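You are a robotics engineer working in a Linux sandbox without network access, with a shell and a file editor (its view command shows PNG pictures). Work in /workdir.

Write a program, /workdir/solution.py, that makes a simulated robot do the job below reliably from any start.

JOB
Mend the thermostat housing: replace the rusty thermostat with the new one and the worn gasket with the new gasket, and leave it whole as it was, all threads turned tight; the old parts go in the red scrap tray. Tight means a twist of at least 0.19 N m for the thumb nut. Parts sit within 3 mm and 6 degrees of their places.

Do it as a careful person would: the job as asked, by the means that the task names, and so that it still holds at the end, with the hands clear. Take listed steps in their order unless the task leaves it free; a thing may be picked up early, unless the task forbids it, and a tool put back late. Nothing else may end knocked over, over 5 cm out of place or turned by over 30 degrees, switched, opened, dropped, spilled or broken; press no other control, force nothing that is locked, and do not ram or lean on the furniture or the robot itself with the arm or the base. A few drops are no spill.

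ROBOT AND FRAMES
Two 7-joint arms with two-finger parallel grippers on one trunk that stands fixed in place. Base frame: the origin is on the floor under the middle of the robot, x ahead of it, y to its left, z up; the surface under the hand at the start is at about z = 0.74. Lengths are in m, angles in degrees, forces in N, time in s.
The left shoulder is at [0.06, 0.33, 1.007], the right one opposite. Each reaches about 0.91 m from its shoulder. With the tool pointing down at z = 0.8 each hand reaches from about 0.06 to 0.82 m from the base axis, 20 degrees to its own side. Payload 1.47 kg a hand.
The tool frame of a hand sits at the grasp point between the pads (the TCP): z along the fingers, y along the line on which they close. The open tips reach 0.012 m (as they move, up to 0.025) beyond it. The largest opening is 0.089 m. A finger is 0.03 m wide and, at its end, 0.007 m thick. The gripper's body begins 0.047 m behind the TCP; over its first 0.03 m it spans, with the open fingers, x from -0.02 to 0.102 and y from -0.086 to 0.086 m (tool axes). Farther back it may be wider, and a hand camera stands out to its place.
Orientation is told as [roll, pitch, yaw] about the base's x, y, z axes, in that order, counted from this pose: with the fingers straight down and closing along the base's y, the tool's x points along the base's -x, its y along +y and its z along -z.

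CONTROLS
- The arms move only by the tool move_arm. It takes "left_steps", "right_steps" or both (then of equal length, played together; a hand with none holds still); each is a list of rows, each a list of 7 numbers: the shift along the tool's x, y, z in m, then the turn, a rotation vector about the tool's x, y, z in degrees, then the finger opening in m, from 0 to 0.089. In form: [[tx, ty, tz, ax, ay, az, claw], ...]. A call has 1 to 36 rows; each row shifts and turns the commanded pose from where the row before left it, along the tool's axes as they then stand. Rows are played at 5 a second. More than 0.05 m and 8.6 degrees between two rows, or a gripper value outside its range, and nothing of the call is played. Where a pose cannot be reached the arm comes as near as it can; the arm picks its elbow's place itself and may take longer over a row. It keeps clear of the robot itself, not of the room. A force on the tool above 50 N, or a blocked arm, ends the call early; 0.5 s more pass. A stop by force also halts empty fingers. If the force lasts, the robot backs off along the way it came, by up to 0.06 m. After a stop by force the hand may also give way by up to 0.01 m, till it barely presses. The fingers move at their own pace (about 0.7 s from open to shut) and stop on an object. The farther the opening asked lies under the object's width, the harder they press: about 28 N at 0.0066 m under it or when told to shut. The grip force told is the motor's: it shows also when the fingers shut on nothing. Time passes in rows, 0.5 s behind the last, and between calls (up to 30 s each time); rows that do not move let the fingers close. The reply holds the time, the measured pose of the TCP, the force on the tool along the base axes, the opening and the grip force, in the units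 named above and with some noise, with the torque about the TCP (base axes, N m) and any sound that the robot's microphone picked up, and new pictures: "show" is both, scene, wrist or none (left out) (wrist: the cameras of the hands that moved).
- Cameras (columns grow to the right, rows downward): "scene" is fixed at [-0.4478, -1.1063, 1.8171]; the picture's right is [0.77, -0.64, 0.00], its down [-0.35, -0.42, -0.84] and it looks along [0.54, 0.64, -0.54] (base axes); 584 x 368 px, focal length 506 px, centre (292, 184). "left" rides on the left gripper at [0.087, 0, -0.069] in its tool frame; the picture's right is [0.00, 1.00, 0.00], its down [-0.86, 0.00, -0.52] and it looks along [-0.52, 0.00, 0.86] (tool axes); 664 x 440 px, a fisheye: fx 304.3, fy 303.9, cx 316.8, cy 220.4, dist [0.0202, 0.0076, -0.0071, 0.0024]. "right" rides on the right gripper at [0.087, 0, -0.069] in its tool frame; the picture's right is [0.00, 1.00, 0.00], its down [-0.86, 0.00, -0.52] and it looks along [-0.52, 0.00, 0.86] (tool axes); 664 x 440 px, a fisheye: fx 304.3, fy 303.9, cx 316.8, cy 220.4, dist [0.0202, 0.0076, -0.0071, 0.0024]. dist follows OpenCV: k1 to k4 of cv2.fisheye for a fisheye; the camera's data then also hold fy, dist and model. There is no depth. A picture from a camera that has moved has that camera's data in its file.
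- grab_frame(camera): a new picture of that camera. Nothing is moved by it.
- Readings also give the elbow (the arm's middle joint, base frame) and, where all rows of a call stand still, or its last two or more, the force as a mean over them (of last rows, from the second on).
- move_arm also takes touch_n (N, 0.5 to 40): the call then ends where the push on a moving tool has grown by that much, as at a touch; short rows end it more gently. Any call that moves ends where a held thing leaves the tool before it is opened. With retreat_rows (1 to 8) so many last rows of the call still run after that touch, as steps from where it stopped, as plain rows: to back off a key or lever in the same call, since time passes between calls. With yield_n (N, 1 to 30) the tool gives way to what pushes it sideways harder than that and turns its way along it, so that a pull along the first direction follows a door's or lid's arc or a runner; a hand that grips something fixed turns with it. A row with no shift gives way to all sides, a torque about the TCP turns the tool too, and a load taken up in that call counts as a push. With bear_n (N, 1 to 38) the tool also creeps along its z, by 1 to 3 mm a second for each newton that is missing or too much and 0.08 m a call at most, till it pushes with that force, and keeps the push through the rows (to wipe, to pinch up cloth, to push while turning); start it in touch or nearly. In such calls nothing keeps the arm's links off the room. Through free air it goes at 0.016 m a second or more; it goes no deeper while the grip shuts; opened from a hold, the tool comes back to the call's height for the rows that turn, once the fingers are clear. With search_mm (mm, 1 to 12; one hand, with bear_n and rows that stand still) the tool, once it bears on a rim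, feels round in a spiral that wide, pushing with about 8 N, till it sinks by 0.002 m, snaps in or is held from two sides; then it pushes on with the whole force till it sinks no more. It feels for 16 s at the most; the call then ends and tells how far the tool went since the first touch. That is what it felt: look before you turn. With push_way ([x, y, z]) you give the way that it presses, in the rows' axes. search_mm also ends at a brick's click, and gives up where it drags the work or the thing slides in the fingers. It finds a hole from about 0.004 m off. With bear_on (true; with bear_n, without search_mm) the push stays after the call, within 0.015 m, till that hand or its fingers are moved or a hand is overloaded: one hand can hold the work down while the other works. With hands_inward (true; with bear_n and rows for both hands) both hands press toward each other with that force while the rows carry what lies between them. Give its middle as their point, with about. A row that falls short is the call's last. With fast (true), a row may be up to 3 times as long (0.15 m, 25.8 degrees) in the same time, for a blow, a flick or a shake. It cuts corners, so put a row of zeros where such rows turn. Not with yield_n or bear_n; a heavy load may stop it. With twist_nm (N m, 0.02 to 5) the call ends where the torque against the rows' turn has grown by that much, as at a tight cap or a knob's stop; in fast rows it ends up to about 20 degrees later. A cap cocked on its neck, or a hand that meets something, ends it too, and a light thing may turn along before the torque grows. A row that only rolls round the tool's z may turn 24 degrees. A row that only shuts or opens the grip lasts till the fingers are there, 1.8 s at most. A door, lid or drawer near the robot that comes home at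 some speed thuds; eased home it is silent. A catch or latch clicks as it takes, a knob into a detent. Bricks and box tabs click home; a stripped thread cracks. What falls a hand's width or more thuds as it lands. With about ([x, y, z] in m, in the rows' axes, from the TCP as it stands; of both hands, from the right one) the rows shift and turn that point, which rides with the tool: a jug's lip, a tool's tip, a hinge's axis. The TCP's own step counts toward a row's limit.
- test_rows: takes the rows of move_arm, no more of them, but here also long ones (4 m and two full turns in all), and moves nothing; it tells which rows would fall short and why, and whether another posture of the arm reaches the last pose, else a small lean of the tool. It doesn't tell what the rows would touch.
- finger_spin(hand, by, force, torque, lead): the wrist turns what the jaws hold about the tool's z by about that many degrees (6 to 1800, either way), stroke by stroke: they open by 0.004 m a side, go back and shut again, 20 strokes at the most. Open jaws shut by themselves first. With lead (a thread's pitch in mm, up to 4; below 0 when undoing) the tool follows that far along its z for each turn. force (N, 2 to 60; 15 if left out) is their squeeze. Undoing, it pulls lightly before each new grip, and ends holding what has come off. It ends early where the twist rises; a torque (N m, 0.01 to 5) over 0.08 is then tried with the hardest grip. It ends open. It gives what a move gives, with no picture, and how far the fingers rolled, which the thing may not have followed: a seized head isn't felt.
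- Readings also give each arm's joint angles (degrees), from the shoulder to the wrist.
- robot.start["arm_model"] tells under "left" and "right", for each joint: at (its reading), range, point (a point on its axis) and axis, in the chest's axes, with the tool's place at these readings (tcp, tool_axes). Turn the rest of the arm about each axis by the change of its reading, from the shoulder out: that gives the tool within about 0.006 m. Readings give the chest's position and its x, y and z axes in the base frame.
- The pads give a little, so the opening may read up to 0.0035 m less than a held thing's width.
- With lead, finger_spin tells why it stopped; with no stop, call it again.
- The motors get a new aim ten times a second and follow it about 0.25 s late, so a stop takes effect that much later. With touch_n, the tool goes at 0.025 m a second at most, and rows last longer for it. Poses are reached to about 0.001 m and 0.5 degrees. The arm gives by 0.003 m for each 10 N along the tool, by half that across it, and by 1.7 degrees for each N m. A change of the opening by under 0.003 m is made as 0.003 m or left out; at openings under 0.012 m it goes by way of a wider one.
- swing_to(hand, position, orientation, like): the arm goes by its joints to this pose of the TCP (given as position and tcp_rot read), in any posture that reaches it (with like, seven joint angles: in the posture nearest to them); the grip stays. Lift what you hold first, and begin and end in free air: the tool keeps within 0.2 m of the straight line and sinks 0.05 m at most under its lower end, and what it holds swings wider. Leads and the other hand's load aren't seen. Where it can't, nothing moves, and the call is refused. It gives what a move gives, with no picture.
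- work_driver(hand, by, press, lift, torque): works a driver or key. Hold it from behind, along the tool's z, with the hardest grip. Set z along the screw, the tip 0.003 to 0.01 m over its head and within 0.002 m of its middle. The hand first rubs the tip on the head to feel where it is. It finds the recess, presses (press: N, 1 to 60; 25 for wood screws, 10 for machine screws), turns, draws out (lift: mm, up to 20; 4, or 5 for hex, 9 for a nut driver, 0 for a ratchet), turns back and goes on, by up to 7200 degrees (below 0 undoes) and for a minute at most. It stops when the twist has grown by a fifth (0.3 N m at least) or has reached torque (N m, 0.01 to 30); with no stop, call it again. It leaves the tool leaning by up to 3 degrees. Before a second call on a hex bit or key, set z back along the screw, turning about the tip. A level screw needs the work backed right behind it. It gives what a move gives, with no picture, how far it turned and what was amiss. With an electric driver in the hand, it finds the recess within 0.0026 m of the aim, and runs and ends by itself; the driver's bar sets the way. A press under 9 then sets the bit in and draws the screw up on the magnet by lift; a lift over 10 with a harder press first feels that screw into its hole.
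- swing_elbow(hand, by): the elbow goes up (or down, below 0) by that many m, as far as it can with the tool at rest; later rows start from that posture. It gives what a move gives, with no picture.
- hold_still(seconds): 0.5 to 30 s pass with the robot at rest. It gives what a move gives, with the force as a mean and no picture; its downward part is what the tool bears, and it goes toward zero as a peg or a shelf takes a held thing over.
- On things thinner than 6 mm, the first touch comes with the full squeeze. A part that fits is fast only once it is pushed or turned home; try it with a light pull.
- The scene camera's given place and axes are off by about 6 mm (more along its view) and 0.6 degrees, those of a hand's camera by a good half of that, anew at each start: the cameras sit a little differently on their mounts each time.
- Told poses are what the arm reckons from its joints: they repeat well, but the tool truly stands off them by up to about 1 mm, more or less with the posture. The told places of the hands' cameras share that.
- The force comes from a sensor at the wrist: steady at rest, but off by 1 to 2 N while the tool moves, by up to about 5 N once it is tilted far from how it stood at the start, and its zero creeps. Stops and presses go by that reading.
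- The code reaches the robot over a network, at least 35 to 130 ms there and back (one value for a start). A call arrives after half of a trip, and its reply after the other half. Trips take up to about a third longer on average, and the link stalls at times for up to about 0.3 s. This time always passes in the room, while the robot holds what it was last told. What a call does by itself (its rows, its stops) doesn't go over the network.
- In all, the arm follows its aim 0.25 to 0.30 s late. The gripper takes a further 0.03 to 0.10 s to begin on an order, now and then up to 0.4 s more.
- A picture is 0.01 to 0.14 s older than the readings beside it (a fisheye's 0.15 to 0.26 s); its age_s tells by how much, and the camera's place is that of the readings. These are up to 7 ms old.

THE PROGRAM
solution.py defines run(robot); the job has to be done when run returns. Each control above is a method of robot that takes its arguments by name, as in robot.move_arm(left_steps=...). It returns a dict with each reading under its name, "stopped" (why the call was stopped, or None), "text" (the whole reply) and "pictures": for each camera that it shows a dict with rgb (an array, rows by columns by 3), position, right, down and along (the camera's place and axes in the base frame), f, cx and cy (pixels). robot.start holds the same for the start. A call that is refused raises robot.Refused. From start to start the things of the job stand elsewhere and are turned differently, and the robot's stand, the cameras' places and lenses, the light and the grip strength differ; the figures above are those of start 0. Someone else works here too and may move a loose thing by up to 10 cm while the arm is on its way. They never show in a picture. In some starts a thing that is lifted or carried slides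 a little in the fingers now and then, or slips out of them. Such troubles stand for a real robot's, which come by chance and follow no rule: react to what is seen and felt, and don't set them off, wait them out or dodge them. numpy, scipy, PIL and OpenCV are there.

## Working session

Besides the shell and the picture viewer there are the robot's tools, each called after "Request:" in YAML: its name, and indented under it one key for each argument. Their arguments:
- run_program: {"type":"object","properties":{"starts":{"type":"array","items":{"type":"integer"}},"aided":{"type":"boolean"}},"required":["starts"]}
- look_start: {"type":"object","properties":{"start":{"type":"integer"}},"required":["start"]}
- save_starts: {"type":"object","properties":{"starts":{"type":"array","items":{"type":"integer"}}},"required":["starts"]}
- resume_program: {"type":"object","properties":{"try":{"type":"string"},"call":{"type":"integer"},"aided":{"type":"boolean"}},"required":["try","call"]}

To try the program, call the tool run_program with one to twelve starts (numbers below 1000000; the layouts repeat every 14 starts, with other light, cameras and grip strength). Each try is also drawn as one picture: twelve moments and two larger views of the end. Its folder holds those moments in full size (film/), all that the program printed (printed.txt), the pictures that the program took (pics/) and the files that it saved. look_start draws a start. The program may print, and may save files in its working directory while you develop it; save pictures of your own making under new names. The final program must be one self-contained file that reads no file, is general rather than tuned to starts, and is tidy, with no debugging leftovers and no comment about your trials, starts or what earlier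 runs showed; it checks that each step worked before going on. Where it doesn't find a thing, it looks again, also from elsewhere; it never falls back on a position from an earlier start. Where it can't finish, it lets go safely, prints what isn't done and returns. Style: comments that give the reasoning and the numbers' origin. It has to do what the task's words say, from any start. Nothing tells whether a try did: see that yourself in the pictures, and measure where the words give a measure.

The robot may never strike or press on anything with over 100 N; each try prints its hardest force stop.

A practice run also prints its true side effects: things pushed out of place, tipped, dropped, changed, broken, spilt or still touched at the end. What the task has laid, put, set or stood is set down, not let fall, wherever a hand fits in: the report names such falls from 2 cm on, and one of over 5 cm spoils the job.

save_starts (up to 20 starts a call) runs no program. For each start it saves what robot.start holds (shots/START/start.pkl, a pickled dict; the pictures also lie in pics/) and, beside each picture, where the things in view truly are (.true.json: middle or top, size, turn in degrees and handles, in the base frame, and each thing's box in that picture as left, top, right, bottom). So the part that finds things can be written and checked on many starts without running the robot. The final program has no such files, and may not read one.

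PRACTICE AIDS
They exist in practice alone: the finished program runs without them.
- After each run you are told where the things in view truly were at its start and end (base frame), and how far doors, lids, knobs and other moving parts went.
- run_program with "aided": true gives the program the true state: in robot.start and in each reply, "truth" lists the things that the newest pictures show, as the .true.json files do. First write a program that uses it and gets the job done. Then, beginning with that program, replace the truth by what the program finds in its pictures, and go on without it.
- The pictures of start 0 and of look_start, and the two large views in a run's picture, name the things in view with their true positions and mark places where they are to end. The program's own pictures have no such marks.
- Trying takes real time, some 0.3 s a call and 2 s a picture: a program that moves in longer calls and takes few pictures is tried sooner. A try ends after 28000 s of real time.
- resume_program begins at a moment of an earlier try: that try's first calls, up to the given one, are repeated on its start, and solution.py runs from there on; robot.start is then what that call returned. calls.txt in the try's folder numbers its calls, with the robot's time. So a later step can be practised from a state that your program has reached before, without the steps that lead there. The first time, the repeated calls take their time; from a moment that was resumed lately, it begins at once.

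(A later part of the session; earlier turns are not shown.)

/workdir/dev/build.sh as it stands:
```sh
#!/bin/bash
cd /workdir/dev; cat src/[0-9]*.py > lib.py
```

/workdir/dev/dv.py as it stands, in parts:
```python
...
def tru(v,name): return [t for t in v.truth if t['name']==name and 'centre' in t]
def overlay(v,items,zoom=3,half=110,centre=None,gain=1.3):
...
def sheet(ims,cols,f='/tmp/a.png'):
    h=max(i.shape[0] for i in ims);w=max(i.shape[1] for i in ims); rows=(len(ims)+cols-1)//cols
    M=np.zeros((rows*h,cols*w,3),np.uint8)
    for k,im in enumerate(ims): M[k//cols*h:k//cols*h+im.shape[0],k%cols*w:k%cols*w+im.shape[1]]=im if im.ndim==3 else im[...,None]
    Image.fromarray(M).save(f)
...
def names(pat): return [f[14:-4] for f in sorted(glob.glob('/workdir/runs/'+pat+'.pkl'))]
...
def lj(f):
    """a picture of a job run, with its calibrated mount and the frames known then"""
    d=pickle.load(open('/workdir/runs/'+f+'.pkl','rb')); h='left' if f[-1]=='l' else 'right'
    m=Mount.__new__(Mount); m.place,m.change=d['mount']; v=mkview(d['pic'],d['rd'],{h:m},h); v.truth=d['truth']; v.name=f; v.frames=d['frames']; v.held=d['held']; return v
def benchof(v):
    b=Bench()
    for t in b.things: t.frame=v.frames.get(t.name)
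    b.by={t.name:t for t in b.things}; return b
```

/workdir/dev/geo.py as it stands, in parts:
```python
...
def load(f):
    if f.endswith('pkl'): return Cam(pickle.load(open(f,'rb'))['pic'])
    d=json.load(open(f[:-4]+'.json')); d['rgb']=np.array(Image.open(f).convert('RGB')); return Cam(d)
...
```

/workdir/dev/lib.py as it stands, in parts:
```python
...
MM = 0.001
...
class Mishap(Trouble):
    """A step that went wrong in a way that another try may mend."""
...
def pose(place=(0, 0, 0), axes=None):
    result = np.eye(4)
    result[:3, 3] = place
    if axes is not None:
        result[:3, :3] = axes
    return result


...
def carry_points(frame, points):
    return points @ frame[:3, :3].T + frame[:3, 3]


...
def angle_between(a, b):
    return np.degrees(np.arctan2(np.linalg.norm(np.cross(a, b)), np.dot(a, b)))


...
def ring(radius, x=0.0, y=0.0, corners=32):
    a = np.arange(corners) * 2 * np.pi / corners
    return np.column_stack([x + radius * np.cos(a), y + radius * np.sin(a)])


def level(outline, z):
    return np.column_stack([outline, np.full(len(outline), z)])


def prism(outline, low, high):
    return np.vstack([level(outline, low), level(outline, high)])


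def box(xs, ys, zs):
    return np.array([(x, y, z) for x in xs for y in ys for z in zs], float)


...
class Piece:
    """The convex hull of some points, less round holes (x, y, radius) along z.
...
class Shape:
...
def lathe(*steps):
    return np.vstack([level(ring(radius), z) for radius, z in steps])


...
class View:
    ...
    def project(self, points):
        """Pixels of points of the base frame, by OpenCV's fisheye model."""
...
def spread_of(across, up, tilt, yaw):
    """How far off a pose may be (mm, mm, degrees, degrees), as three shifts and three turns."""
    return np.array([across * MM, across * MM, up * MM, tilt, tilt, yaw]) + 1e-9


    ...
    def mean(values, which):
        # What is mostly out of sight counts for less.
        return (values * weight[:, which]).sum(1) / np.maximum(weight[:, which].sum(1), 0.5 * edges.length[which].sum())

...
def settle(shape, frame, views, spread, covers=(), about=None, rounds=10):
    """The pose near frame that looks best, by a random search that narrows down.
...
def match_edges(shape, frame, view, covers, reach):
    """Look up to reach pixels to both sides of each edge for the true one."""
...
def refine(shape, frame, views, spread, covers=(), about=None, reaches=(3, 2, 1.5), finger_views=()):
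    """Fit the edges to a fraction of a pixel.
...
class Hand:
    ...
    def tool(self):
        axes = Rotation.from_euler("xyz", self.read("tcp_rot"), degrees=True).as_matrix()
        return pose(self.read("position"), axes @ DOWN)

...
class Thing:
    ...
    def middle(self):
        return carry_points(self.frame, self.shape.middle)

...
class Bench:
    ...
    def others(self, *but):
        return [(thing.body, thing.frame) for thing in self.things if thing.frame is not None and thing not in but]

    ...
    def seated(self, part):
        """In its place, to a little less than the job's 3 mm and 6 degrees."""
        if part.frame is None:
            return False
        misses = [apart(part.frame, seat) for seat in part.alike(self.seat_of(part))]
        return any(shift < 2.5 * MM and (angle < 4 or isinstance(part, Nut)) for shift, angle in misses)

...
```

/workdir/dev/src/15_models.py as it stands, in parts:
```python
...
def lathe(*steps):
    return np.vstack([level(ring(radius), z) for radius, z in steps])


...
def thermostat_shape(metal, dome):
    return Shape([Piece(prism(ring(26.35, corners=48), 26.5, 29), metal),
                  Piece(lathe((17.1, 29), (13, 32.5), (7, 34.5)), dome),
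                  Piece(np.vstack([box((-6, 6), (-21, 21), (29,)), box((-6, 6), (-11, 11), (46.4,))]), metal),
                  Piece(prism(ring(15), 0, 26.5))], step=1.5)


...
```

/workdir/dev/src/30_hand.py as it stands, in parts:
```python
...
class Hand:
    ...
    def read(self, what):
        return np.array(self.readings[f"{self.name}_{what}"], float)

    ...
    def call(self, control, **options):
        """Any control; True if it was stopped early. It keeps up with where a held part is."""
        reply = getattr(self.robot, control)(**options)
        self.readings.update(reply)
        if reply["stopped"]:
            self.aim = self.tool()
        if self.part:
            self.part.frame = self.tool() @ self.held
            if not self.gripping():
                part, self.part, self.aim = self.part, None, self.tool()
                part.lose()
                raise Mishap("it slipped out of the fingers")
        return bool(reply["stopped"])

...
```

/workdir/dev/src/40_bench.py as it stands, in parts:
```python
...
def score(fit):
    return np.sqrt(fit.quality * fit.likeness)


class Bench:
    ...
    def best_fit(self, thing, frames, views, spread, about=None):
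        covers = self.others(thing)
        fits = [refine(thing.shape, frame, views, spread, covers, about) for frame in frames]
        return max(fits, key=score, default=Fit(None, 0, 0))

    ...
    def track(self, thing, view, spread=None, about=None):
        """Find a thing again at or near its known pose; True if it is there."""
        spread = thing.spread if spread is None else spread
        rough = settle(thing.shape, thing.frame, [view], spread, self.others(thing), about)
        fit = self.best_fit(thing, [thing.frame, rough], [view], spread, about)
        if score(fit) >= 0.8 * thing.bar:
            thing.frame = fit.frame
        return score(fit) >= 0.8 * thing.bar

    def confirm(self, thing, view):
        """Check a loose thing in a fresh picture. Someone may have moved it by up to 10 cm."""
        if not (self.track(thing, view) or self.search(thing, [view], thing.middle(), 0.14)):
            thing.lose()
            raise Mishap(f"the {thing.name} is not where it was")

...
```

```bash
cd /workdir/dev; ./build.sh; cat > t20.py <<'E'
from dv import *
ims=[]
for n in names('015_start*/*'):
    v=lj(n)
    if v.held and 'thermostat' in v.held[0]:
        b=benchof(v); part=b.by[v.held[0]]; nominal=v.tool@v.held[1]
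        t=min(tru(v,part.name),key=lambda t:0,default=None)
        pads=v.tool@pose(Z*0.017); out=[]
        for sp in ([0.7,0.3,0.7,0.3,1,0.3],[2,.5,2,1,4,1]):
            sp=np.array(sp)*[MM,MM,MM,1,1,1]
            f=refine(part.shape,nominal,[v],sp,b.others(part),pads); out.append(f)
        r=settle(part.shape,nominal,[v],sp,b.others(part),pads); out.append(refine(part.shape,r,[v],sp,b.others(part),pads))
        print(n,part.name[:5],'truth tilt',t and t['tilt'],' | '.join('q%.2f l%.2f tilt %.1f d%s'%(f.quality,f.likeness,angle_between(f.frame[:3,2],Z),((t['centre']-carry_points(f.frame,part.shape.middle))*1e3).round(1) if t else '') for f in out))
        if len(ims)<6 and (n.startswith('015_start13') and 'new' in part.name and len(ims)<5 or 'rusty' in part.name and len(ims)<2): ims.append(overlay(v,[(part.shape,out[0].frame)],2,100))
sheet(ims,3)
E
python3 t20.py
```

```text
015_start0/173l rusty truth tilt 0 q0.75 l0.69 tilt 0.6 d[ 1.1 -0.3 -1.5] | q0.78 l0.70 tilt 0.8 d[ 1.4 -0.5 -1.9] | q0.79 l0.70 tilt 0.7 d[ 1.4 -0.5 -2. ]
015_start0/188l new t truth tilt 0 q0.85 l0.53 tilt 0.7 d[-0.2  0.8  0.8] | q0.85 l0.53 tilt 0.9 d[-0.2  0.9  0.9] | q0.85 l0.53 tilt 0.9 d[-0.2  0.9  0.9]
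015_start0/191l new t truth tilt 1 q0.73 l0.35 tilt 0.3 d[-0.   0.5  0.9] | q0.82 l0.36 tilt 0.7 d[-0.1  0.3  0.7] | q0.78 l0.36 tilt 2.6 d[-0.1 -0.5  0.3]
015_start13/182l rusty truth tilt 0 q0.77 l0.77 tilt 0.8 d[-0.1  1.1 -0.9] | q0.76 l0.77 tilt 1.1 d[-0.2  1.4 -1.3] | q0.76 l0.77 tilt 1.1 d[-0.2  1.4 -1.3]
015_start13/200l new t truth tilt 1 q0.88 l0.47 tilt 1.6 d[-0.9  0.9 -0.9] | q0.88 l0.48 tilt 3.9 d[-0.9  1.8 -1.4] | q0.86 l0.47 tilt 4.7 d[-1.   1.9 -1.2]
015_start13/203l new t truth tilt 4 q0.87 l0.37 tilt 0.2 d[-0.8  1.4 -0.3] | q0.86 l0.37 tilt 0.3 d[-0.8  1.4 -0.1] | q0.87 l0.37 tilt 0.2 d[-0.8  1.4 -0.1]
015_start13/210l new t truth tilt 4 q0.82 l0.36 tilt 0.3 d[-0.4  0.9 -0.3] | q0.82 l0.36 tilt 0.5 d[-0.4  0.9 -0.3] | q0.83 l0.36 tilt 0.3 d[-0.4  0.9 -0.3]
015_start13/215l new t truth tilt 4 q0.82 l0.36 tilt 0.1 d[-0.3  1.1 -0.8] | q0.82 l0.36 tilt 0.2 d[-0.3  1.  -0.7] | q0.81 l0.36 tilt 0.1 d[-0.3  1.1 -0.8]
015_start13/221l new t truth tilt 4 q0.83 l0.37 tilt 0.1 d[-0.6  1.1  0.1] | q0.83 l0.37 tilt 0.1 d[-0.6  1.1  0.1] | q0.83 l0.37 tilt 0.2 d[-0.5  1.2  0.1]
015_start13/226l new t truth tilt 4 q0.80 l0.36 tilt 0.2 d[-0.6  0.4  0.1] | q0.79 l0.36 tilt 0.2 d[-0.6  0.5  0.1] | q0.82 l0.36 tilt 0.4 d[-0.6  0.6  0. ]
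015_start13/233l new t truth tilt 4 q0.81 l0.35 tilt 0.4 d[-0.9  1.   0. ] | q0.82 l0.35 tilt 0.6 d[-0.9  1.   0.1] | q0.82 l0.35 tilt 0.7 d[-0.9  1.1  0. ]
015_start13/240l new t truth tilt 4 q0.82 l0.36 tilt 0.4 d[-0.5  0.7 -0.6] | q0.82 l0.36 tilt 0.4 d[-0.5  0.7 -0.7] | q0.83 l0.36 tilt 0.3 d[-0.5  0.8 -0.7]
015_start13/247l new t truth tilt 4 q0.84 l0.35 tilt 0.3 d[ 0.1  1.1 -0.2] | q0.82 l0.35 tilt 0.5 d[ 0.1  1.1 -0.2] | q0.84 l0.35 tilt 0.4 d[ 0.1  1.2 -0.2]
015_start13/254l new t truth tilt 4 q0.81 l0.35 tilt 0.3 d[-0.6  0.7 -0.3] | q0.83 l0.35 tilt 0.5 d[-0.6  0.6 -0.2] | q0.83 l0.35 tilt 0.6 d[-0.6  0.6 -0.2]
015_start13/261l new t truth tilt 3 q0.80 l0.36 tilt 0.4 d[-1.   0.6 -0.7] | q0.82 l0.36 tilt 0.7 d[-0.9  0.7 -0.7] | q0.80 l0.36 tilt 0.5 d[-0.9  0.6 -0.8]
015_start13/267l new t truth tilt 4 q0.81 l0.34 tilt 0.1 d[-0.4  0.8  0. ] | q0.81 l0.34 tilt 0.1 d[-0.4  0.8 -0. ] | q0.82 l0.34 tilt 0.1 d[-0.4  0.8 -0.1]
015_start13/272l new t truth tilt 3 q0.84 l0.35 tilt 0.2 d[-0.6  0.4 -0.5] | q0.83 l0.35 tilt 0.3 d[-0.6  0.4 -0.5] | q0.81 l0.35 tilt 0.7 d[-0.6  0.5 -0.5]
015_start6/175l rusty truth tilt 0 q0.89 l0.86 tilt 0.6 d[-1.2 -0.4 -1.6] | q0.88 l0.85 tilt 0.6 d[-1.4 -0.4 -2. ] | q0.87 l0.85 tilt 0.7 d[-1.4 -0.4 -2. ]
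015_start6/193l new t truth tilt 0 q0.78 l0.47 tilt 1.8 d[ 0.5  0.9 -0.2] | q0.83 l0.48 tilt 4.6 d[ 0.5  1.9 -0.5] | q0.83 l0.49 tilt 4.8 d[ 0.5  2.  -0.6]
015_start6/196l new t truth tilt 5 q0.85 l0.39 tilt 0.5 d[0.4 1.1 0.2] | q0.85 l0.39 tilt 0.9 d[0.3 1.  0.2] | q0.86 l0.39 tilt 1.0 d[0.3 1.  0.2]
015_start6/203l new t truth tilt 4 q0.86 l0.38 tilt 0.5 d[-0.3  1.2 -0.3] | q0.86 l0.38 tilt 0.5 d[-0.4  1.2 -0.3] | q0.86 l0.38 tilt 0.5 d[-0.4  1.2 -0.4]
015_start6/210l new t truth tilt 5 q0.84 l0.38 tilt 0.3 d[-0.2  1.3 -0.5] | q0.83 l0.38 tilt 0.3 d[-0.2  1.4 -0.5] | q0.84 l0.38 tilt 0.3 d[-0.2  1.3 -0.5]
015_start6/217l new t truth tilt 5 q0.84 l0.38 tilt 0.3 d[-0.5  1.6 -0.6] | q0.85 l0.38 tilt 0.5 d[-0.5  1.6 -0.7] | q0.85 l0.39 tilt 0.4 d[-0.5  1.6 -0.7]
015_start6/224l new t truth tilt 5 q0.21 l0.16 tilt 0.5 d[-0.3  1.  -5.2] | q0.27 l0.17 tilt 1.3 d[-0.4  0.3 -4. ] | q0.85 l0.47 tilt 3.4 d[-0.5  0.1 -0.2]
```

View /tmp/a.png

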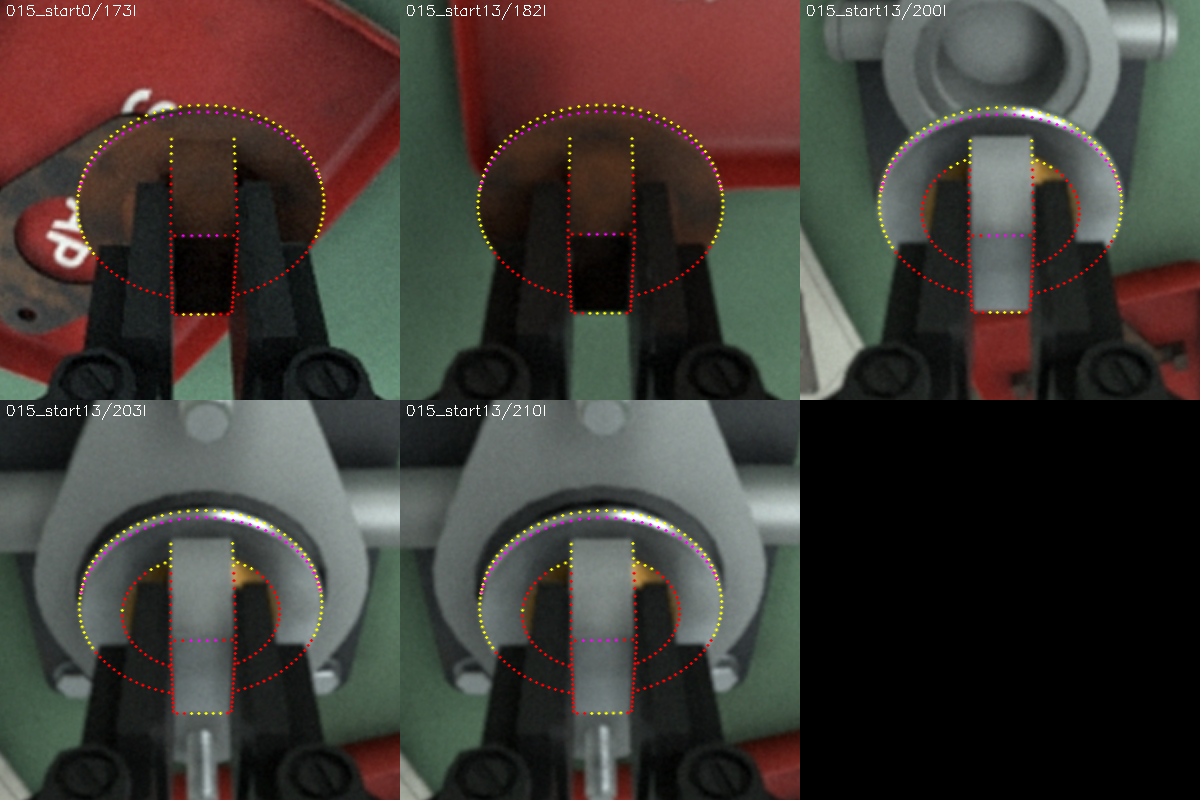

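```bash
cd /workdir; grep -n -A48 "^  217 " runs/015_start6/log.txt | cut -c1-190 | sed -E 's/ +/ /g'
```

```text
277: 217 400.0 l 1r d[0. 0. 0.] a[0. 0. 0.] show=wrist -> [645.3 169.1 841.6] rot[-0.3 -4.5 89.9] w12.0 F[-0.7 0.3 -0.7] m-0.7 T-0.01 J7 -70 
278- fit new thermostat q0.85 l0.38 s0.57 [645.5 170.4 805.7] yaw -0.3 tilt 0.5 | truth-est [-0.5 1.6 -0.7] yaw 180 tilt 5
279- held [ 3.2 0.2 59.1] [-0.4 4.1 0.2] nominal [ 0. 0. 60.]
280- fit housing q0.73 l0.49 s0.60 [644.8 170.8 782.6] yaw 0.1 tilt 0.0 | truth-est [ 98.2 253.2 -32.6] yaw -31 tilt 0
281- 218 401.2 l 2r d[-1.6 1.1 1.3] a[ 0.1 0.3 -0.3] -> [644.1 170.8 840.4] rot[-0.4 -4. 89.9] w12.0 F[-0.7 0.3 -0.6] T0.00 J7 -71 
282- 219 402.2 l 2r d[ 0.1 -0.3 -0.2] a[ 0. -0. -0.2] -> [645. 170.9 840.4] rot[-0.4 -4. 90.5] w12.0 F[-0.9 0.2 0.2] T0.00 J7 -70 
283- 220 403.3 l 2r d[ 0.1 0.3 -0.2] a[ 0. -0. 0.2] -> [644. 170.8 841.3] rot[-0.3 -4. 90.5] w12.0 F[-0.5 0.2 -0.5] T0.00 J7 -70 
284- 221 404.3 l 2r d[ 0.1 -0.4 0.4] a[ 0.1 -0. 0.2] -> [644.1 170.7 840.6] rot[-0.8 -4. 90. ] w12.0 F[-0.6 0.2 -0.7] T0.00 J7 -70 
285- 222 405.6 l 10r d[ 0.9 0.1 12. ] a[0. 0. 0.] touch_n=3 -> [644.9 170.6 840.6] rot[-0.9 -4. 90. ] w12.0 F[-0.5 -0.2 0.2] T0.01 J7 -70 STOP stopped in row 4 (left hand): the force on
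286- 223 406.4 l 1r d[-0.1 -0. -1.2] a[0. 0. 0.] -> [644.8 170.7 841.3] rot[-0.8 -4.1 90. ] w12.0 F[-0.6 0.2 -0.5] T0.00 J7 -70 
287-LINE_UP new thermostat
288- 224 407.3 l 1r d[0. 0. 0.] a[0. 0. 0.] show=wrist -> [644.6 170.8 841.4] rot[-0.8 -4. 90. ] w12.0 F[-0.7 0.2 -0.6] m-0.7 T-0.01 J7 -70 
289- fit new thermostat q0.86 l0.47 s0.63 [645.5 172.8 800.2] yaw 0.1 tilt 3.3 | truth-est [-0.5 0.2 -0.2] yaw 180 tilt 5
290- held [ 1.2 -0.3 64.4] [-0. 0.8 -0.1] nominal [ 0. 0. 60.]
291- fit housing q0.74 l0.53 s0.62 [645. 170.6 782.6] yaw 0.1 tilt 0.0 | truth-est [ 98. 253.4 -32.6] yaw -31 tilt 0
292- 225 408.5 l 2r d[-0.6 1.1 -4.2] a[-0.8 3.2 0. ] -> [643.7 170.9 846.8] rot[ 0.3 -1. 89.9] w12.0 F[-0.5 0.2 -0.7] T0.00 J7 -73 
293- 226 409.5 l 2r d[ 0. -0.1 0.6] a[ 0.2 0.1 -0. ] -> [643.8 171.1 845.4] rot[ 0.3 -1. 89.9] w12.0 F[-0.6 0.3 -0.6] T0.00 J7 -73 
294- 227 410.6 l 2r d[ 0.1 0. -0.4] a[ 0.2 0.1 -0. ] -> [643.7 171.4 845.8] rot[-0.3 -0.6 89.9] w12.0 F[-0.8 0.2 -0.6] T0.00 J7 -73 
295- 228 411.6 l 2r d[ 0.4 -0.1 -0.1] a[-0.2 -0.2 -0. ] -> [643.8 171.4 845.8] rot[-0.3 -0.6 89.9] w12.0 F[-0.6 0.3 -0.5] T0.00 J7 -73 
296- 229 414.0 l 10r d[ 0.2 0.1 12. ] a[0. 0. 0.] touch_n=3 -> [644.5 170.4 839.2] rot[-0.3 -0.6 89.9] w12.0 F[-0.4 0.2 0.3] T0.01 J7 -73 STOP stopped in row 9 (left hand): the force on
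297- 230 415.0 l 1r d[0. 0. 0.] a[0. 0. 0.] -> [644.2 170.8 839. ] rot[-0.2 -1.1 89.9] w28.4 F[-0.6 0.3 -0.1] m0.0 T0.00 J7 -73 
298- 231 417.9 l 11r d[ 0. -0. -55.] a[0. 0. 0.] touch_n=8 -> [643.9 169.9 894.5] rot[-0.2 -1.1 89.9] w28.4 F[-0.5 0.1 0. ] T0.00 J7 -73 
299- 232 418.7 l 1r d[0. 0. 0.] a[0. 0. 0.] show=wrist -> [643.9 169.7 894. ] rot[-0.2 -1.1 89.9] w28.4 F[-0.6 0.3 0. ] m-0.1 T0.01 J7 -73 
300- fit new thermostat q0.87 l0.55 s0.69 [644.6 170.5 796.2] yaw -0.0 tilt 0.0 | truth-est [ 0.4 -0.5 1.8] yaw 180 tilt 0
301-PICK new gasket ('right', 20)
302-PARK
303- 233 423.7 l swing_to -> [ 299.3 459.7 1079.9] rot[-0.1 -0.1 89.9] w28.4 F[-0.6 0.3 -0.2] T0.01 J7 -118 
304- 234 428.6 r swing_to -> [620.4 149.6 955.9] rot[-11.9 0.2 130.7] w88.8 F[ 0.3 -0.6 -0.6] T0.03 J7 89 
305- 235 430.2 r 1r d[0. 0. 0.] a[0. 0. 0.] show=wrist -> [619.4 149.3 956.3] rot[-12. 0.1 130.7] w88.8 F[ 0.2 -0.7 -0.7] m-0.6 T0.03 J7 89 
306- 236 434.7 r swing_to -> [619.1 149.7 956.9] rot[ 11.8 -0.1 -49.3] w88.8 F[ 0.4 -0.6 -0.7] T0.02 J7 -89 
307- 237 435.5 r 1r d[0. 0. 0.] a[0. 0. 0.] show=wrist -> [619.2 149.5 956.5] rot[ 11.8 -0.1 -49.4] w88.8 F[ 0.4 -0.5 -0.6] m-0.7 T0.02 J7 -89 
308- study right [-1.86 -0.64 -3.18 -0.06 0.04 -0.1 ] [645.2 170.7 782.7] yaw 0.0 tilt 0.1 | truth-est [ 97.8 253.3 -32.7] yaw -31 tilt 0
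309- 238 437.3 r 1r d[0. 0. 0.] a[0. 0. 0.] -> [619.1 149.5 956.6] rot[ 11.8 -0.1 -49.4] w29.6 F[ 0.3 -0.6 -0.7] m-0.7 T0.02 J7 -89 
310- 239 439.6 r swing_to -> [ 616.7 -287.8 822.8] rot[ -21.4 23.8 -171. ] w29.6 F[ 0. -1.3 -1.1] T0.06 J7 -62 
311- 240 440.4 r 1r d[0. 0. 0.] a[0. 0. 0.] show=wrist -> [ 617. -287. 823.4] rot[ -20.9 23.9 -170.8] w29.6 F[-0.3 -1.1 -0.9] m-0.9 T0.05 J7 -62 
312- fit new gasket q0.91 l0.87 s0.89 [ 678.1 -241.5 757.2] yaw 13.5 tilt 8.5 | truth-est [-0.1 -0.5 -0.2] yaw 193 tilt 9
313- 241 441.6 r 2r d[-1.7 -7.5 -2.2] a[-1.5 -0.6 -0.3] -> [ 612.5 -280.8 826.1] rot[ -19.1 23.6 -170.1] w29.6 F[ 0.3 -1.3 -0.8] T0.09 J7 -60 
314- 242 442.7 r 2r d[ 0.3 0.3 -0.3] a[ 0.1 -0.2 0.2] -> [ 613.2 -282. 826.5] rot[ -19.1 23.1 -170.1] w29.6 F[ 0.1 -1. -0.9] T0.06 J7 -59 
315- 243 443.7 r 2r d[-0.1 -0.5 0.1] a[0.1 0.2 0. ] -> [ 613. -281.3 826.3] rot[ -19.7 23.1 -170.3] w29.6 F[ 0.1 -0.9 -1.2] T0.06 J7 -59 
316- 244 444.7 r 2r d[-0. -0.1 -0.2] a[-0.3 0.1 -0.1] -> [ 612.9 -281. 827.1] rot[ -19.1 23.1 -170.1] w29.6 F[ 0. -1. -0.7] T0.05 J7 -59 
317- 245 447.4 r 10r d[-0.1 -0.1 45. ] a[0. 0. 0.] touch_n=5 -> [ 627. -263.1 788.1] rot[ -19.1 23.1 -170.1] w29.6 F[-0.1 -1.3 -0.9] T0.07 J7 -61 
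318- 246 449.2 r 6r d[-0. -0. 10.] a[0. 0. 0.] touch_n=3 -> [ 630.4 -259.4 778.7] rot[ -19.1 23.1 -170.1] w29.6 F[ 0. -1.2 -0.9] T0.07 J7 -62 
319- 247 450.2 r 1r d[0. 0. 0.] a[0. 0. 0.] -> [ 630.6 -259.7 779.6] rot[ -19. 23.2 -170.1] w18.8 F[ 0.3 -1.5 0.4] m-0.1 T0.07 J7 -62 
320- 248 453.7 r 14r d[ 21.8 -16.6 -47.7] a[0. 0. 0.] touch_n=15 -> [ 630.3 -259.8 834.5] rot[ -19.1 23. -170.1] w18.8 F[-0.2 -0.7 -1.4] T0.03 J7 -53 
321-SET_DOWN new gasket
322- 249 454.8 r swing_to -> [ 629.7 -259.6 883.5] rot[ -19.2 23.5 -170.3] w18.8 F[ 0. -1.1 -0.8] T0.06 J7 -46 
323- 250 457.3 r swing_to -> [403.6 393.7 883.4] rot[ -0.1 23.9 -134.9] w18.8 F[-0.2 -0.7 -1.2] T0.02 J7 26 
324- 251 459.1 r swing_to -> [404.2 394.1 823.9] rot[ -0.1 23.9 -135. ] w18.8 F[ 0.1 -0.9 -0.7] T0.06 J7 27 
325- 252 460.7 r 1r d[0. 0. 0.] a[0. 0. 0.] show=wrist -> [404.2 393.9 822.7] rot[ -0.1 23.9 -134.9] w18.8 F[ 0.1 -0.8 -0.7] m-0.7 T0.06 J7 27 
```

```bash
cd /workdir/dev; python3 - <<'E'
import re
def sub(f,a,b):
    s=open('src/'+f).read(); assert s.count(a)==1,(f,a,s.count(a)); open('src/'+f,'w').write(s.replace(a,b))
sub('15_models.py','box((-6, 6), (-21, 21), (29,))','box((-6, 6), (-21, 21), (29.1,))')
sub('30_hand.py','''        reply = getattr(self.robot, control)(**options)
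''','''        try:
            reply = getattr(self.robot, control)(**options)
        except self.robot.Refused as refusal:
            self.aim = self.tool()
            raise Mishap(f"a move was refused ({refusal})") from None
''')
sub('40_bench.py','''        """Find a thing again at or near its known pose; True if it is there."""
        spread = thing.spread if spread is None else spread
        rough = settle(thing.shape, thing.frame, [view], spread, self.others(thing), about)
        fit = self.best_fit(thing, [thing.frame, rough], [view], spread, about)
        if score(fit) >= 0.8 * thing.bar:
            thing.frame = fit.frame
        return score(fit) >= 0.8 * thing.bar
''','''        """Find a thing again at or near its known pose; True if it is there.

        Most likely it is just where it should be. That reading is given up only for
        a clearly better one, and it needs less proof."""
        spread = thing.spread if spread is None else spread
        near = self.best_fit(thing, [thing.frame], [view], spread * (0.4, 0.4, 0.4, 0.1, 0.1, 0.4), about)
        rough = settle(thing.shape, thing.frame, [view], spread, self.others(thing), about)
        far = self.best_fit(thing, [thing.frame, rough], [view], spread, about)
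        fit, bar = (near, 0.6 * thing.bar) if score(near) > score(far) - 0.04 else (far, 0.8 * thing.bar)
        if score(fit) >= bar:
            thing.frame = fit.frame
        return score(fit) >= bar
''')
E
./build.sh; cat > t21.py <<'E'
from dv import *
for n in names('015_start*/*'):
    v=lj(n)
    if v.held:
        b=benchof(v); part=b.by[v.held[0]]; nominal=v.tool@v.held[1]; part.frame=nominal
        nm='thumb nut' if 'nut' in part.name else part.name
        t=min(tru(v,nm),key=lambda t:np.linalg.norm(t['centre']-part.middle()),default=None)
        pads=v.tool@pose(Z*0.017); out=[]
        sp=np.array([2,.5,2,1,4,1])*[MM,MM,MM,1,1,1]
        for s in (sp*(0.4,0.4,0.4,0.1,0.1,0.4),sp): out.append(b.best_fit(part,[nominal],[v],s,pads))
        if 'thermostat' in part.name and '13/2' in n and int(n[-4:-1])>215: continue
        print(n[4:],part.name[:9],'tilt',t and t['tilt'],' | '.join('q%.2f s%.2f tilt %.1f d%s'%(f.quality,score(f),angle_between(f.frame[:3,2],Z),((t['centre']-carry_points(f.frame,part.shape.middle))*1e3).round(1) if t else '') for f in out))
E
python3 t21.py | sed -E 's/ +/ /g; s/\[ /[/g'
```

```text
start0/055l left thum tilt 0 q0.73 s0.77 tilt 0.2 d[-0. -0.3 0.5] | q0.73 s0.77 tilt 0.3 d[-0.1 -0.3 0.4]
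start0/114l right thu tilt 0 q0.73 s0.75 tilt 0.1 d[0.2 -0.3 0.5] | q0.74 s0.75 tilt 0.2 d[0.2 -0.3 0.5]
start0/134l water out tilt 0 q0.65 s0.65 tilt 0.3 d[1.4 0.7 0.8] | q0.66 s0.66 tilt 0.6 d[1.3 0.7 0.7]
start0/154l worn gask tilt 0 q0.72 s0.67 tilt 0.7 d[-0.6 0.4 -0.1] | q0.74 s0.68 tilt 1.1 d[-0.6 0.3 0. ]
start0/173l rusty the tilt 0 q0.67 s0.66 tilt 0.2 d[1. -0.3 -1.6] | q0.71 s0.68 tilt 0.7 d[1.4 -0.5 -1.9]
start0/188l new therm tilt 0 q0.86 s0.66 tilt 0.4 d[-0.2 0.8 0.9] | q0.86 s0.66 tilt 0.9 d[-0.2 0.9 0.9]
start0/191l new therm tilt 1 q0.76 s0.52 tilt 0.1 d[0. 0.6 0.9] | q0.84 s0.55 tilt 1.4 d[-0.1 0. 0.6]
start0/217r new gaske tilt 1 q0.74 s0.84 tilt 0.9 d[0.2 -0.4 0.3] | q0.75 s0.85 tilt 1.1 d[0.2 -0.3 0.4]
start0/220r new gaske tilt 0 q0.74 s0.84 tilt 0.1 d[-0.3 0.3 -0.5] | q0.73 s0.84 tilt 0.1 d[-0.4 0.4 -0.5]
start0/237l water out tilt 0 q0.94 s0.91 tilt 0.4 d[1.7 0.5 0.2] | q0.93 s0.91 tilt 0.7 d[1.6 0.7 0.1]
start0/240l water out tilt 1 q0.92 s0.88 tilt 0.2 d[1.8 0.4 0.5] | q0.92 s0.88 tilt 0.4 d[1.8 0.5 0.5]
start0/262l left thum tilt 0 q0.64 s0.70 tilt 0.1 d[-0.6 0.9 1. ] | q0.63 s0.69 tilt 0.3 d[-0.4 0.7 0.7]
start0/265l left thum tilt 1 q0.65 s0.70 tilt 0.3 d[-0.3 0.7 1. ] | q0.66 s0.70 tilt 0.4 d[-0.2 0.6 0.9]
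start0/326l right thu tilt 0 q0.69 s0.77 tilt 0.4 d[0.3 0.6 1.5] | q0.69 s0.77 tilt 0.6 d[0.3 0.5 1.4]
start0/329l right thu tilt 1 q0.73 s0.76 tilt 0.2 d[0.1 0.8 1. ] | q0.72 s0.75 tilt 0.1 d[0.2 0.7 0.9]
start1/058l left thum tilt 0 q0.72 s0.73 tilt 0.2 d[-0.2 -0.2 1.1] | q0.72 s0.73 tilt 0.2 d[-0.2 -0.2 1.1]
start1/114l right thu tilt 0 q0.71 s0.74 tilt 0.1 d[0.2 -0.1 1.2] | q0.71 s0.74 tilt 0.4 d[0.2 0. 1.2]
start1/131l water out tilt 0 q0.66 s0.62 tilt 0.2 d[1. -0. 0.9] | q0.66 s0.62 tilt 0.2 d[0.9 0. 0.9]
start1/151l worn gask tilt 0 q0.72 s0.73 tilt 0.6 d[0.2 -0.1 0.6] | q0.73 s0.74 tilt 0.9 d[0.2 -0.2 0.7]
start13/058l left thum tilt 0 q0.72 s0.69 tilt 0.1 d[-0.6 -0.6 0.6] | q0.73 s0.70 tilt 0.1 d[-0.5 -0.6 0.7]
start13/123r right thu tilt 0 q0.76 s0.79 tilt 0.2 d[0.1 0.4 0.1] | q0.76 s0.78 tilt 0.4 d[0.1 0.4 0.2]
start13/142r water out tilt 0 q0.70 s0.64 tilt 0.7 d[0.6 -0. 0.6] | q0.70 s0.64 tilt 1.3 d[0.5 0.2 0.5]
start13/162r worn gask tilt 0 q0.70 s0.69 tilt 0.8 d[-0.5 1.1 0.8] | q0.70 s0.69 tilt 1.1 d[-0.5 1.1 0.8]
start13/182l rusty the tilt 0 q0.68 s0.69 tilt 0.2 d[-0.1 1. -1. ] | q0.70 s0.70 tilt 1.0 d[-0.2 1.4 -1.3]
start13/200l new therm tilt 1 q0.80 s0.60 tilt 0.3 d[-0.8 0.4 -0.7] | q0.89 s0.64 tilt 3.4 d[-1. 1.6 -1.3]
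start13/203l new therm tilt 4 q0.89 s0.57 tilt 0.3 d[-0.8 1.4 -0.2] | q0.88 s0.57 tilt 1.0 d[-0.8 1.1 -0. ]
start13/210l new therm tilt 4 q0.84 s0.55 tilt 0.3 d[-0.4 0.9 -0.2] | q0.85 s0.55 tilt 1.0 d[-0.4 0.7 -0.2]
start13/215l new therm tilt 4 q0.82 s0.54 tilt 0.1 d[-0.2 1.1 -0.7] | q0.84 s0.55 tilt 0.7 d[-0.3 0.8 -0.7]
start6/058l left thum tilt 0 q0.73 s0.73 tilt 0.1 d[-0. -0.1 0.8] | q0.75 s0.74 tilt 0.3 d[0. -0.1 0.8]
start6/117l right thu tilt 0 q0.73 s0.74 tilt 0.2 d[-0.4 -0.1 1.4] | q0.73 s0.75 tilt 0.3 d[-0.3 -0.1 1.4]
start6/136l water out tilt 0 q0.65 s0.65 tilt 0.1 d[1.4 0.5 0.8] | q0.66 s0.65 tilt 0.2 d[1.2 0.7 0.7]
start6/156l worn gask tilt 0 q0.69 s0.72 tilt 0.5 d[-0.3 0.2 0.3] | q0.69 s0.72 tilt 0.8 d[-0.3 0.2 0.4]
start6/175l rusty the tilt 0 q0.83 s0.81 tilt 0.4 d[-1.2 -0.4 -1.6] | q0.81 s0.80 tilt 0.7 d[-1.4 -0.5 -2. ]
start6/193l new therm tilt 0 q0.74 s0.58 tilt 0.2 d[0.5 0.2 0.1] | q0.83 s0.62 tilt 4.0 d[0.5 1.7 -0.4]
start6/196l new therm tilt 5 q0.85 s0.58 tilt 0.3 d[0.4 1.1 0.2] | q0.86 s0.58 tilt 1.1 d[0.3 0.9 0.2]
start6/203l new therm tilt 4 q0.85 s0.56 tilt 0.5 d[-0.3 1.2 -0.3] | q0.85 s0.56 tilt 0.6 d[-0.3 1. -0.2]
start6/210l new therm tilt 5 q0.84 s0.56 tilt 0.5 d[-0.2 1.3 -0.5] | q0.83 s0.55 tilt 0.6 d[-0.2 1.2 -0.4]
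start6/217l new therm tilt 5 q0.85 s0.57 tilt 0.4 d[-0.5 1.6 -0.6] | q0.84 s0.57 tilt 0.7 d[-0.5 1.5 -0.6]
start6/224l new therm tilt 5 q0.20 s0.17 tilt 0.4 d[-0.3 0.9 -5.2] | q0.23 s0.19 tilt 0.8 d[-0.4 0.3 -4.1]
start6/252r new gaske tilt 6 q0.49 s0.57 tilt 0.3 d[-1.3 -0.6 0.2] | q0.66 s0.76 tilt 3.0 d[-1. -0.6 -0.1]
start6/272l new gaske tilt 1 q0.66 s0.79 tilt 0.6 d[0.3 -0.1 -0.2] | q0.51 s0.64 tilt 1.6 d[0.6 -0.1 -1.8]
start6/275l new gaske tilt 1 q0.72 s0.83 tilt 0.4 d[-0.3 -0.4 1. ] | q0.72 s0.83 tilt 0.5 d[-0.3 -0.3 1. ]
start6/294l water out tilt 0 q0.90 s0.87 tilt 0.4 d[1.3 0. 0.1] | q0.89 s0.87 tilt 0.7 d[1.2 0. 0. ]
start6/297l water out tilt 1 q0.88 s0.85 tilt 0.3 d[1.6 -0.1 -0.1] | q0.89 s0.85 tilt 0.4 d[1.6 0. -0.1]
start6/316l left thum tilt 0 q0.70 s0.70 tilt 0.3 d[0.3 -0.6 0.4] | q0.70 s0.70 tilt 0.6 d[0.3 -0.6 0.4]
start6/319l left thum tilt 1 q0.69 s0.69 tilt 0.1 d[0.6 -0.1 0.6] | q0.70 s0.69 tilt 0.2 d[0.6 -0.1 0.6]
start6/397l right thu tilt 0 q0.69 s0.72 tilt 0.2 d[0.3 -0.2 0.6] | q0.70 s0.72 tilt 0.1 d[0.3 -0.3 0.5]
start6/400l right thu tilt 0 q0.76 s0.75 tilt 0.0 d[0.2 -0.8 1. ] | q0.76 s0.75 tilt 0.3 d[0.1 -0.8 1. ]
```

```bash
cd /workdir/dev; cat > t22.py <<'E'
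from dv import *
ims=[]
for n in ('015_start6/193l','015_start13/200l'):
    v=lj(n); b=benchof(v); part=b.by[v.held[0]]; nominal=v.tool@v.held[1]; pads=v.tool@pose(Z*0.017)
    f=b.best_fit(part,[nominal],[v],np.array([1*MM,.3*MM,1*MM,.1,.1,.3]),pads)
    c=v.project(carry_points(f.frame,np.array([0,0,0.03])))
    ims+=[overlay(v,[],4,70,c,1.2),overlay(v,[(part.shape,f.frame)],4,70,c,1.2)]
sheet(ims,2)
E
python3 t22.py
```

```text
(no output)
```

View /tmp/a.png

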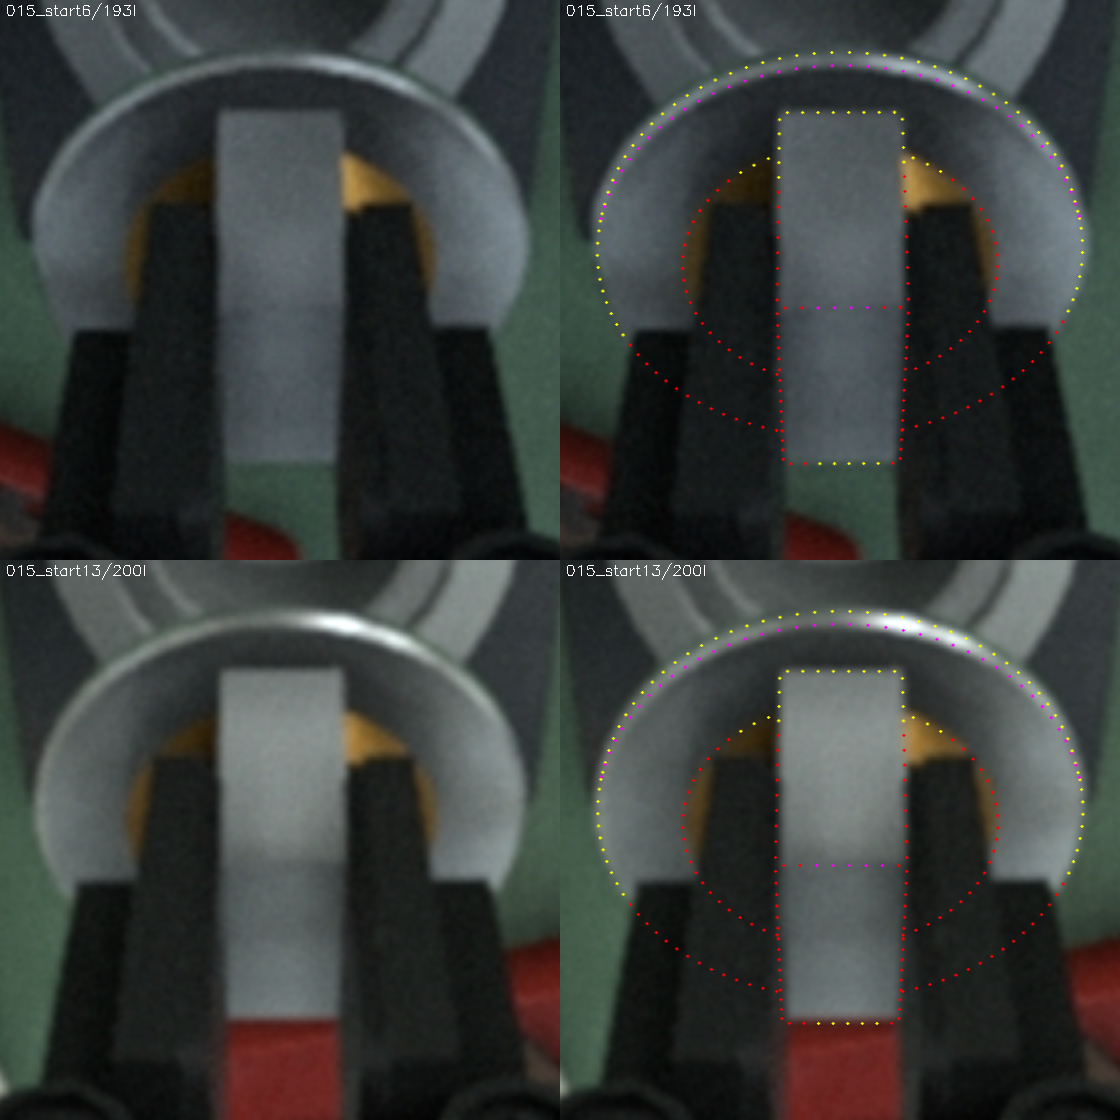

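```bash
cd /workdir/dev; for s in 0 6 13; do grep -B1 -E "fit (new|rusty) thermostat" ../runs/015_start$s/log.txt | grep -E "show=wrist|fit" | awk '/show=wrist/{printf "%s%s ", $1,$3; next}{print $2,$4,$5,$6}' | head -7 | tr '\n' ';'; echo; done
cat > t23.py <<'E'
from dv import *
import lib
from scipy.optimize import least_squares
D=[]
for n in names('015_start*/*'):
    v=lj(n); b=benchof(v)
    for part in (b.new_thermostat,b.old_thermostat):
        t=tru(v,part.name)
        if part.frame is None or not t or t[0]['tilt']>1: continue
        held=v.held and v.held[0]==part.name
        if held: part.frame=v.tool@v.held[1]
        d=np.linalg.norm(part.middle()-v.tool[:3,3])
        if d<0.12 and np.linalg.norm(part.middle()-t[0]['centre'])<0.006 and not(b.old_gasket.frame is not None and b.seated(b.old_gasket)) and not b.seated(b.new_gasket):
            f=b.best_fit(part,[part.frame],[v],spread_of(1.5,0.3,0.1,3))
            if score(f)>0.5: D.append((v,part,f.frame,b.others(part))); print(n,part.name,bool(held),round(score(f),2))
def shape(p,part):
    r,zl,zh,c,foot,top,zt,w,dr=p; metal,dome=('rust','rust') if 'rusty' in part.name else ('grey','brass')
    return Shape([Piece(np.vstack([level(ring(a,corners=48),z) for a,z in((r-c,zl),(r,(zl+zh)/2),(r-c,zh))]), metal),
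                  Piece(lathe((dr, zh), (13, 32.5), (7, 34.5)), dome),
                  Piece(np.vstack([box((-w, w), (-foot, foot), (zh+.1,)), box((-w, w), (-top, top), (zt,))]), metal),
                  Piece(prism(ring(15), 0, zl))], step=1.5)
def total(p):
    out=[]
    for v,part,fr,cov in D:
        lib.RANDOM=np.random.default_rng(0); sh=shape(p,part)
        f=refine(sh,fr,[v],spread_of(1.5,0.3,0.1,3),cov,reaches=(2,1.5))
        m=match_edges(sh,f.frame,v,cov,2); e=((v.project(carry_points(f.frame,m.point))-m.pixel)*m.normal).sum(1)
        out.append((m.weight*np.exp(-(e/0.6)**2)).sum()/m.length.sum())
    return np.mean(out)
p=np.array([26.9,26.5,29,0.6,21,11,46.4,6,17.1]); best=total(p); print(best,total(np.array([26.35,26.5,29,0.01,21,11,46.4,6,17.1])))
for st in(0.4,0.2,0.1):
    for k in range(len(p)):
        for s in(1,-1):
            while True:
                q=p.copy(); q[k]+=s*st
                if q[3]<=0: break
                t=total(q)
                if t>best+1e-4: p,best=q,t
                else: break
    print(p,best)
E
time python3 t23.py
```

```text
new q0.79 l0.89 s0.84;new q0.57 l0.70 s0.63;163l rusty q0.48 l0.47 s0.47;173l rusty q0.79 l0.70 s0.74;179l rusty q0.74 l0.54 s0.63;181l new q0.87 l0.68 s0.77;188l new q0.85 l0.53 s0.67;
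new q0.90 l0.80 s0.85;new q0.53 l0.63 s0.58;165l rusty q0.57 l0.38 s0.46;175l rusty q0.89 l0.85 s0.87;181l rusty q0.66 l0.49 s0.57;183l new q0.84 l0.59 s0.70;193l new q0.83 l0.49 s0.64;
new q0.88 l0.85 s0.86;new q0.67 l0.73 s0.70;172l rusty q0.54 l0.40 s0.47;182l rusty q0.77 l0.77 s0.77;188l rusty q0.64 l0.51 s0.57;190l new q0.89 l0.71 s0.79;200l new q0.88 l0.48 s0.65;
015_start0/173l rusty thermostat True 0.58
015_start0/179l rusty thermostat False 0.61
015_start0/181l new thermostat False 0.76
015_start0/188l new thermostat True 0.66
015_start0/191l new thermostat True 0.53
015_start0/199l new thermostat False 0.67
015_start0/217r new thermostat False 0.73
015_start0/220r new thermostat False 0.73
015_start13/182l rusty thermostat True 0.58
015_start13/188l rusty thermostat False 0.55
015_start13/190l new thermostat False 0.77
015_start13/200l new thermostat True 0.56
015_start6/175l rusty thermostat True 0.58
015_start6/181l rusty thermostat False 0.54
015_start6/183l new thermostat False 0.69
015_start6/193l new thermostat True 0.57
015_start6/232l new thermostat False 0.63
015_start6/272l new thermostat False 0.68
015_start6/275l new thermostat False 0.66
0.6178430220704907 0.5981370744951787
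[26.9 26.5 29.   0.6 21.  11.  46.4  6.  17.1] 0.6178430220704907
[26.9 26.5 29.2  0.8 21.  11.  46.4  6.  17.1] 0.6199025295016455
[26.9 26.4 29.2  0.8 21.  11.  46.4  6.  17.1] 0.6228085539014397
real	1m24.694s
user	1m24.062s
sys	0m0.438s
```

```bash
cd /workdir/dev; python3 - <<'E'
def sub(f,a,b):
    s=open('src/'+f).read(); assert s.count(a)==1,(f,a,s.count(a)); open('src/'+f,'w').write(s.replace(a,b))
sub('15_models.py','Piece(prism(ring(26.35, corners=48), 26.5, 29), metal)','Piece(lathe((26.1, 26.4), (26.9, 27.8), (26.1, 29.2)), metal)')
sub('15_models.py','lathe((17.1, 29), (13','lathe((17.1, 29.2), (13')
sub('15_models.py','(29.1,))','(29.3,))')
sub('15_models.py','prism(ring(15), 0, 26.5)','prism(ring(15), 0, 26.4)')
sub('15_models.py','level(ring(radius), z) for radius, z in steps','level(ring(radius, corners=48), z) for radius, z in steps')
E
./build.sh; python3 t21.py | grep therm | sed -E 's/ +/ /g; s/\[ /[/g'; python3 - <<'E'
import json
for t in json.load(open('/workdir/shots/0/pics/000_scene.true.json'))['things']:
    if 'thermostat' in t['name'] or 'nut' in t['name'] or 'outlet' in t['name']: print({k:v for k,v in t.items() if k!='box'})
E
```

```text
start0/188l new therm tilt 0 q0.79 s0.64 tilt 0.2 d[-0.4 0.4 0.6] | q0.86 s0.66 tilt 1.4 d[-0.7 0.5 0.3]
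start0/191l new therm tilt 1 q0.85 s0.55 tilt 0.2 d[-0. 0.6 1.1] | q0.82 s0.54 tilt 0.7 d[-0.2 0.4 0.9]
start13/200l new therm tilt 1 q0.89 s0.64 tilt 0.1 d[-0.8 0.1 -0.1] | q0.91 s0.65 tilt 0.9 d[-0.9 0.1 -0.3]
start13/203l new therm tilt 4 q0.83 s0.56 tilt 0.7 d[-0.9 1.2 0.1] | q0.86 s0.56 tilt 3.7 d[-0.8 -0.1 0.6]
start13/210l new therm tilt 4 q0.80 s0.54 tilt 0.5 d[-0.5 0.6 0.4] | q0.86 s0.56 tilt 3.6 d[-0.4 -0.4 0.3]
start13/215l new therm tilt 4 q0.80 s0.54 tilt 0.2 d[-0.3 0.7 -0.1] | q0.84 s0.55 tilt 3.2 d[-0.3 -0.2 -0.2]
start6/193l new therm tilt 0 q0.85 s0.63 tilt 0.1 d[0.4 0.3 0.2] | q0.88 s0.64 tilt 1.0 d[0.5 0.5 0.2]
start6/196l new therm tilt 5 q0.82 s0.57 tilt 0.5 d[0.4 0.8 0.7] | q0.86 s0.57 tilt 3.9 d[0.3 -0.4 0.8]
start6/203l new therm tilt 4 q0.78 s0.53 tilt 0.5 d[-0.3 0.9 0.2] | q0.84 s0.54 tilt 3.5 d[-0.4 -0.3 0.4]
start6/210l new therm tilt 5 q0.79 s0.53 tilt 0.8 d[-0.1 1. -0. ] | q0.85 s0.54 tilt 3.7 d[-0.1 -0.1 0.2]
start6/217l new therm tilt 5 q0.82 s0.56 tilt 0.7 d[-0.5 1.3 -0.1] | q0.86 s0.57 tilt 4.1 d[-0.5 0.1 0.1]
start6/224l new therm tilt 5 q0.19 s0.16 tilt 0.4 d[-0.2 1. -5.3] | q0.23 s0.17 tilt 2.0 d[-0.5 -0.4 -4. ]
{'name': 'new thermostat', 'centre': [0.439, -0.057, 0.763], 'size': [0.054, 0.054, 0.047], 'yaw': 178.0, 'tilt': 0, 'foot_top_z': [0.74, 0.787]}
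{'name': 'water outlet', 'centre': [0.65, 0.12, 0.855], 'size': [0.138, 0.085, 0.095], 'yaw': -90.0, 'tilt': 0, 'foot_top_z': [0.808, 0.903]}
{'name': 'thumb nut', 'centre': [0.645, 0.174, 0.834], 'size': [0.026, 0.026, 0.032], 'yaw': -90.0, 'tilt': 0, 'foot_top_z': [0.818, 0.85]}
{'name': 'thumb nut', 'centre': [0.645, 0.066, 0.834], 'size': [0.026, 0.026, 0.032], 'yaw': -90.0, 'tilt': 0, 'foot_top_z': [0.818, 0.85]}
```

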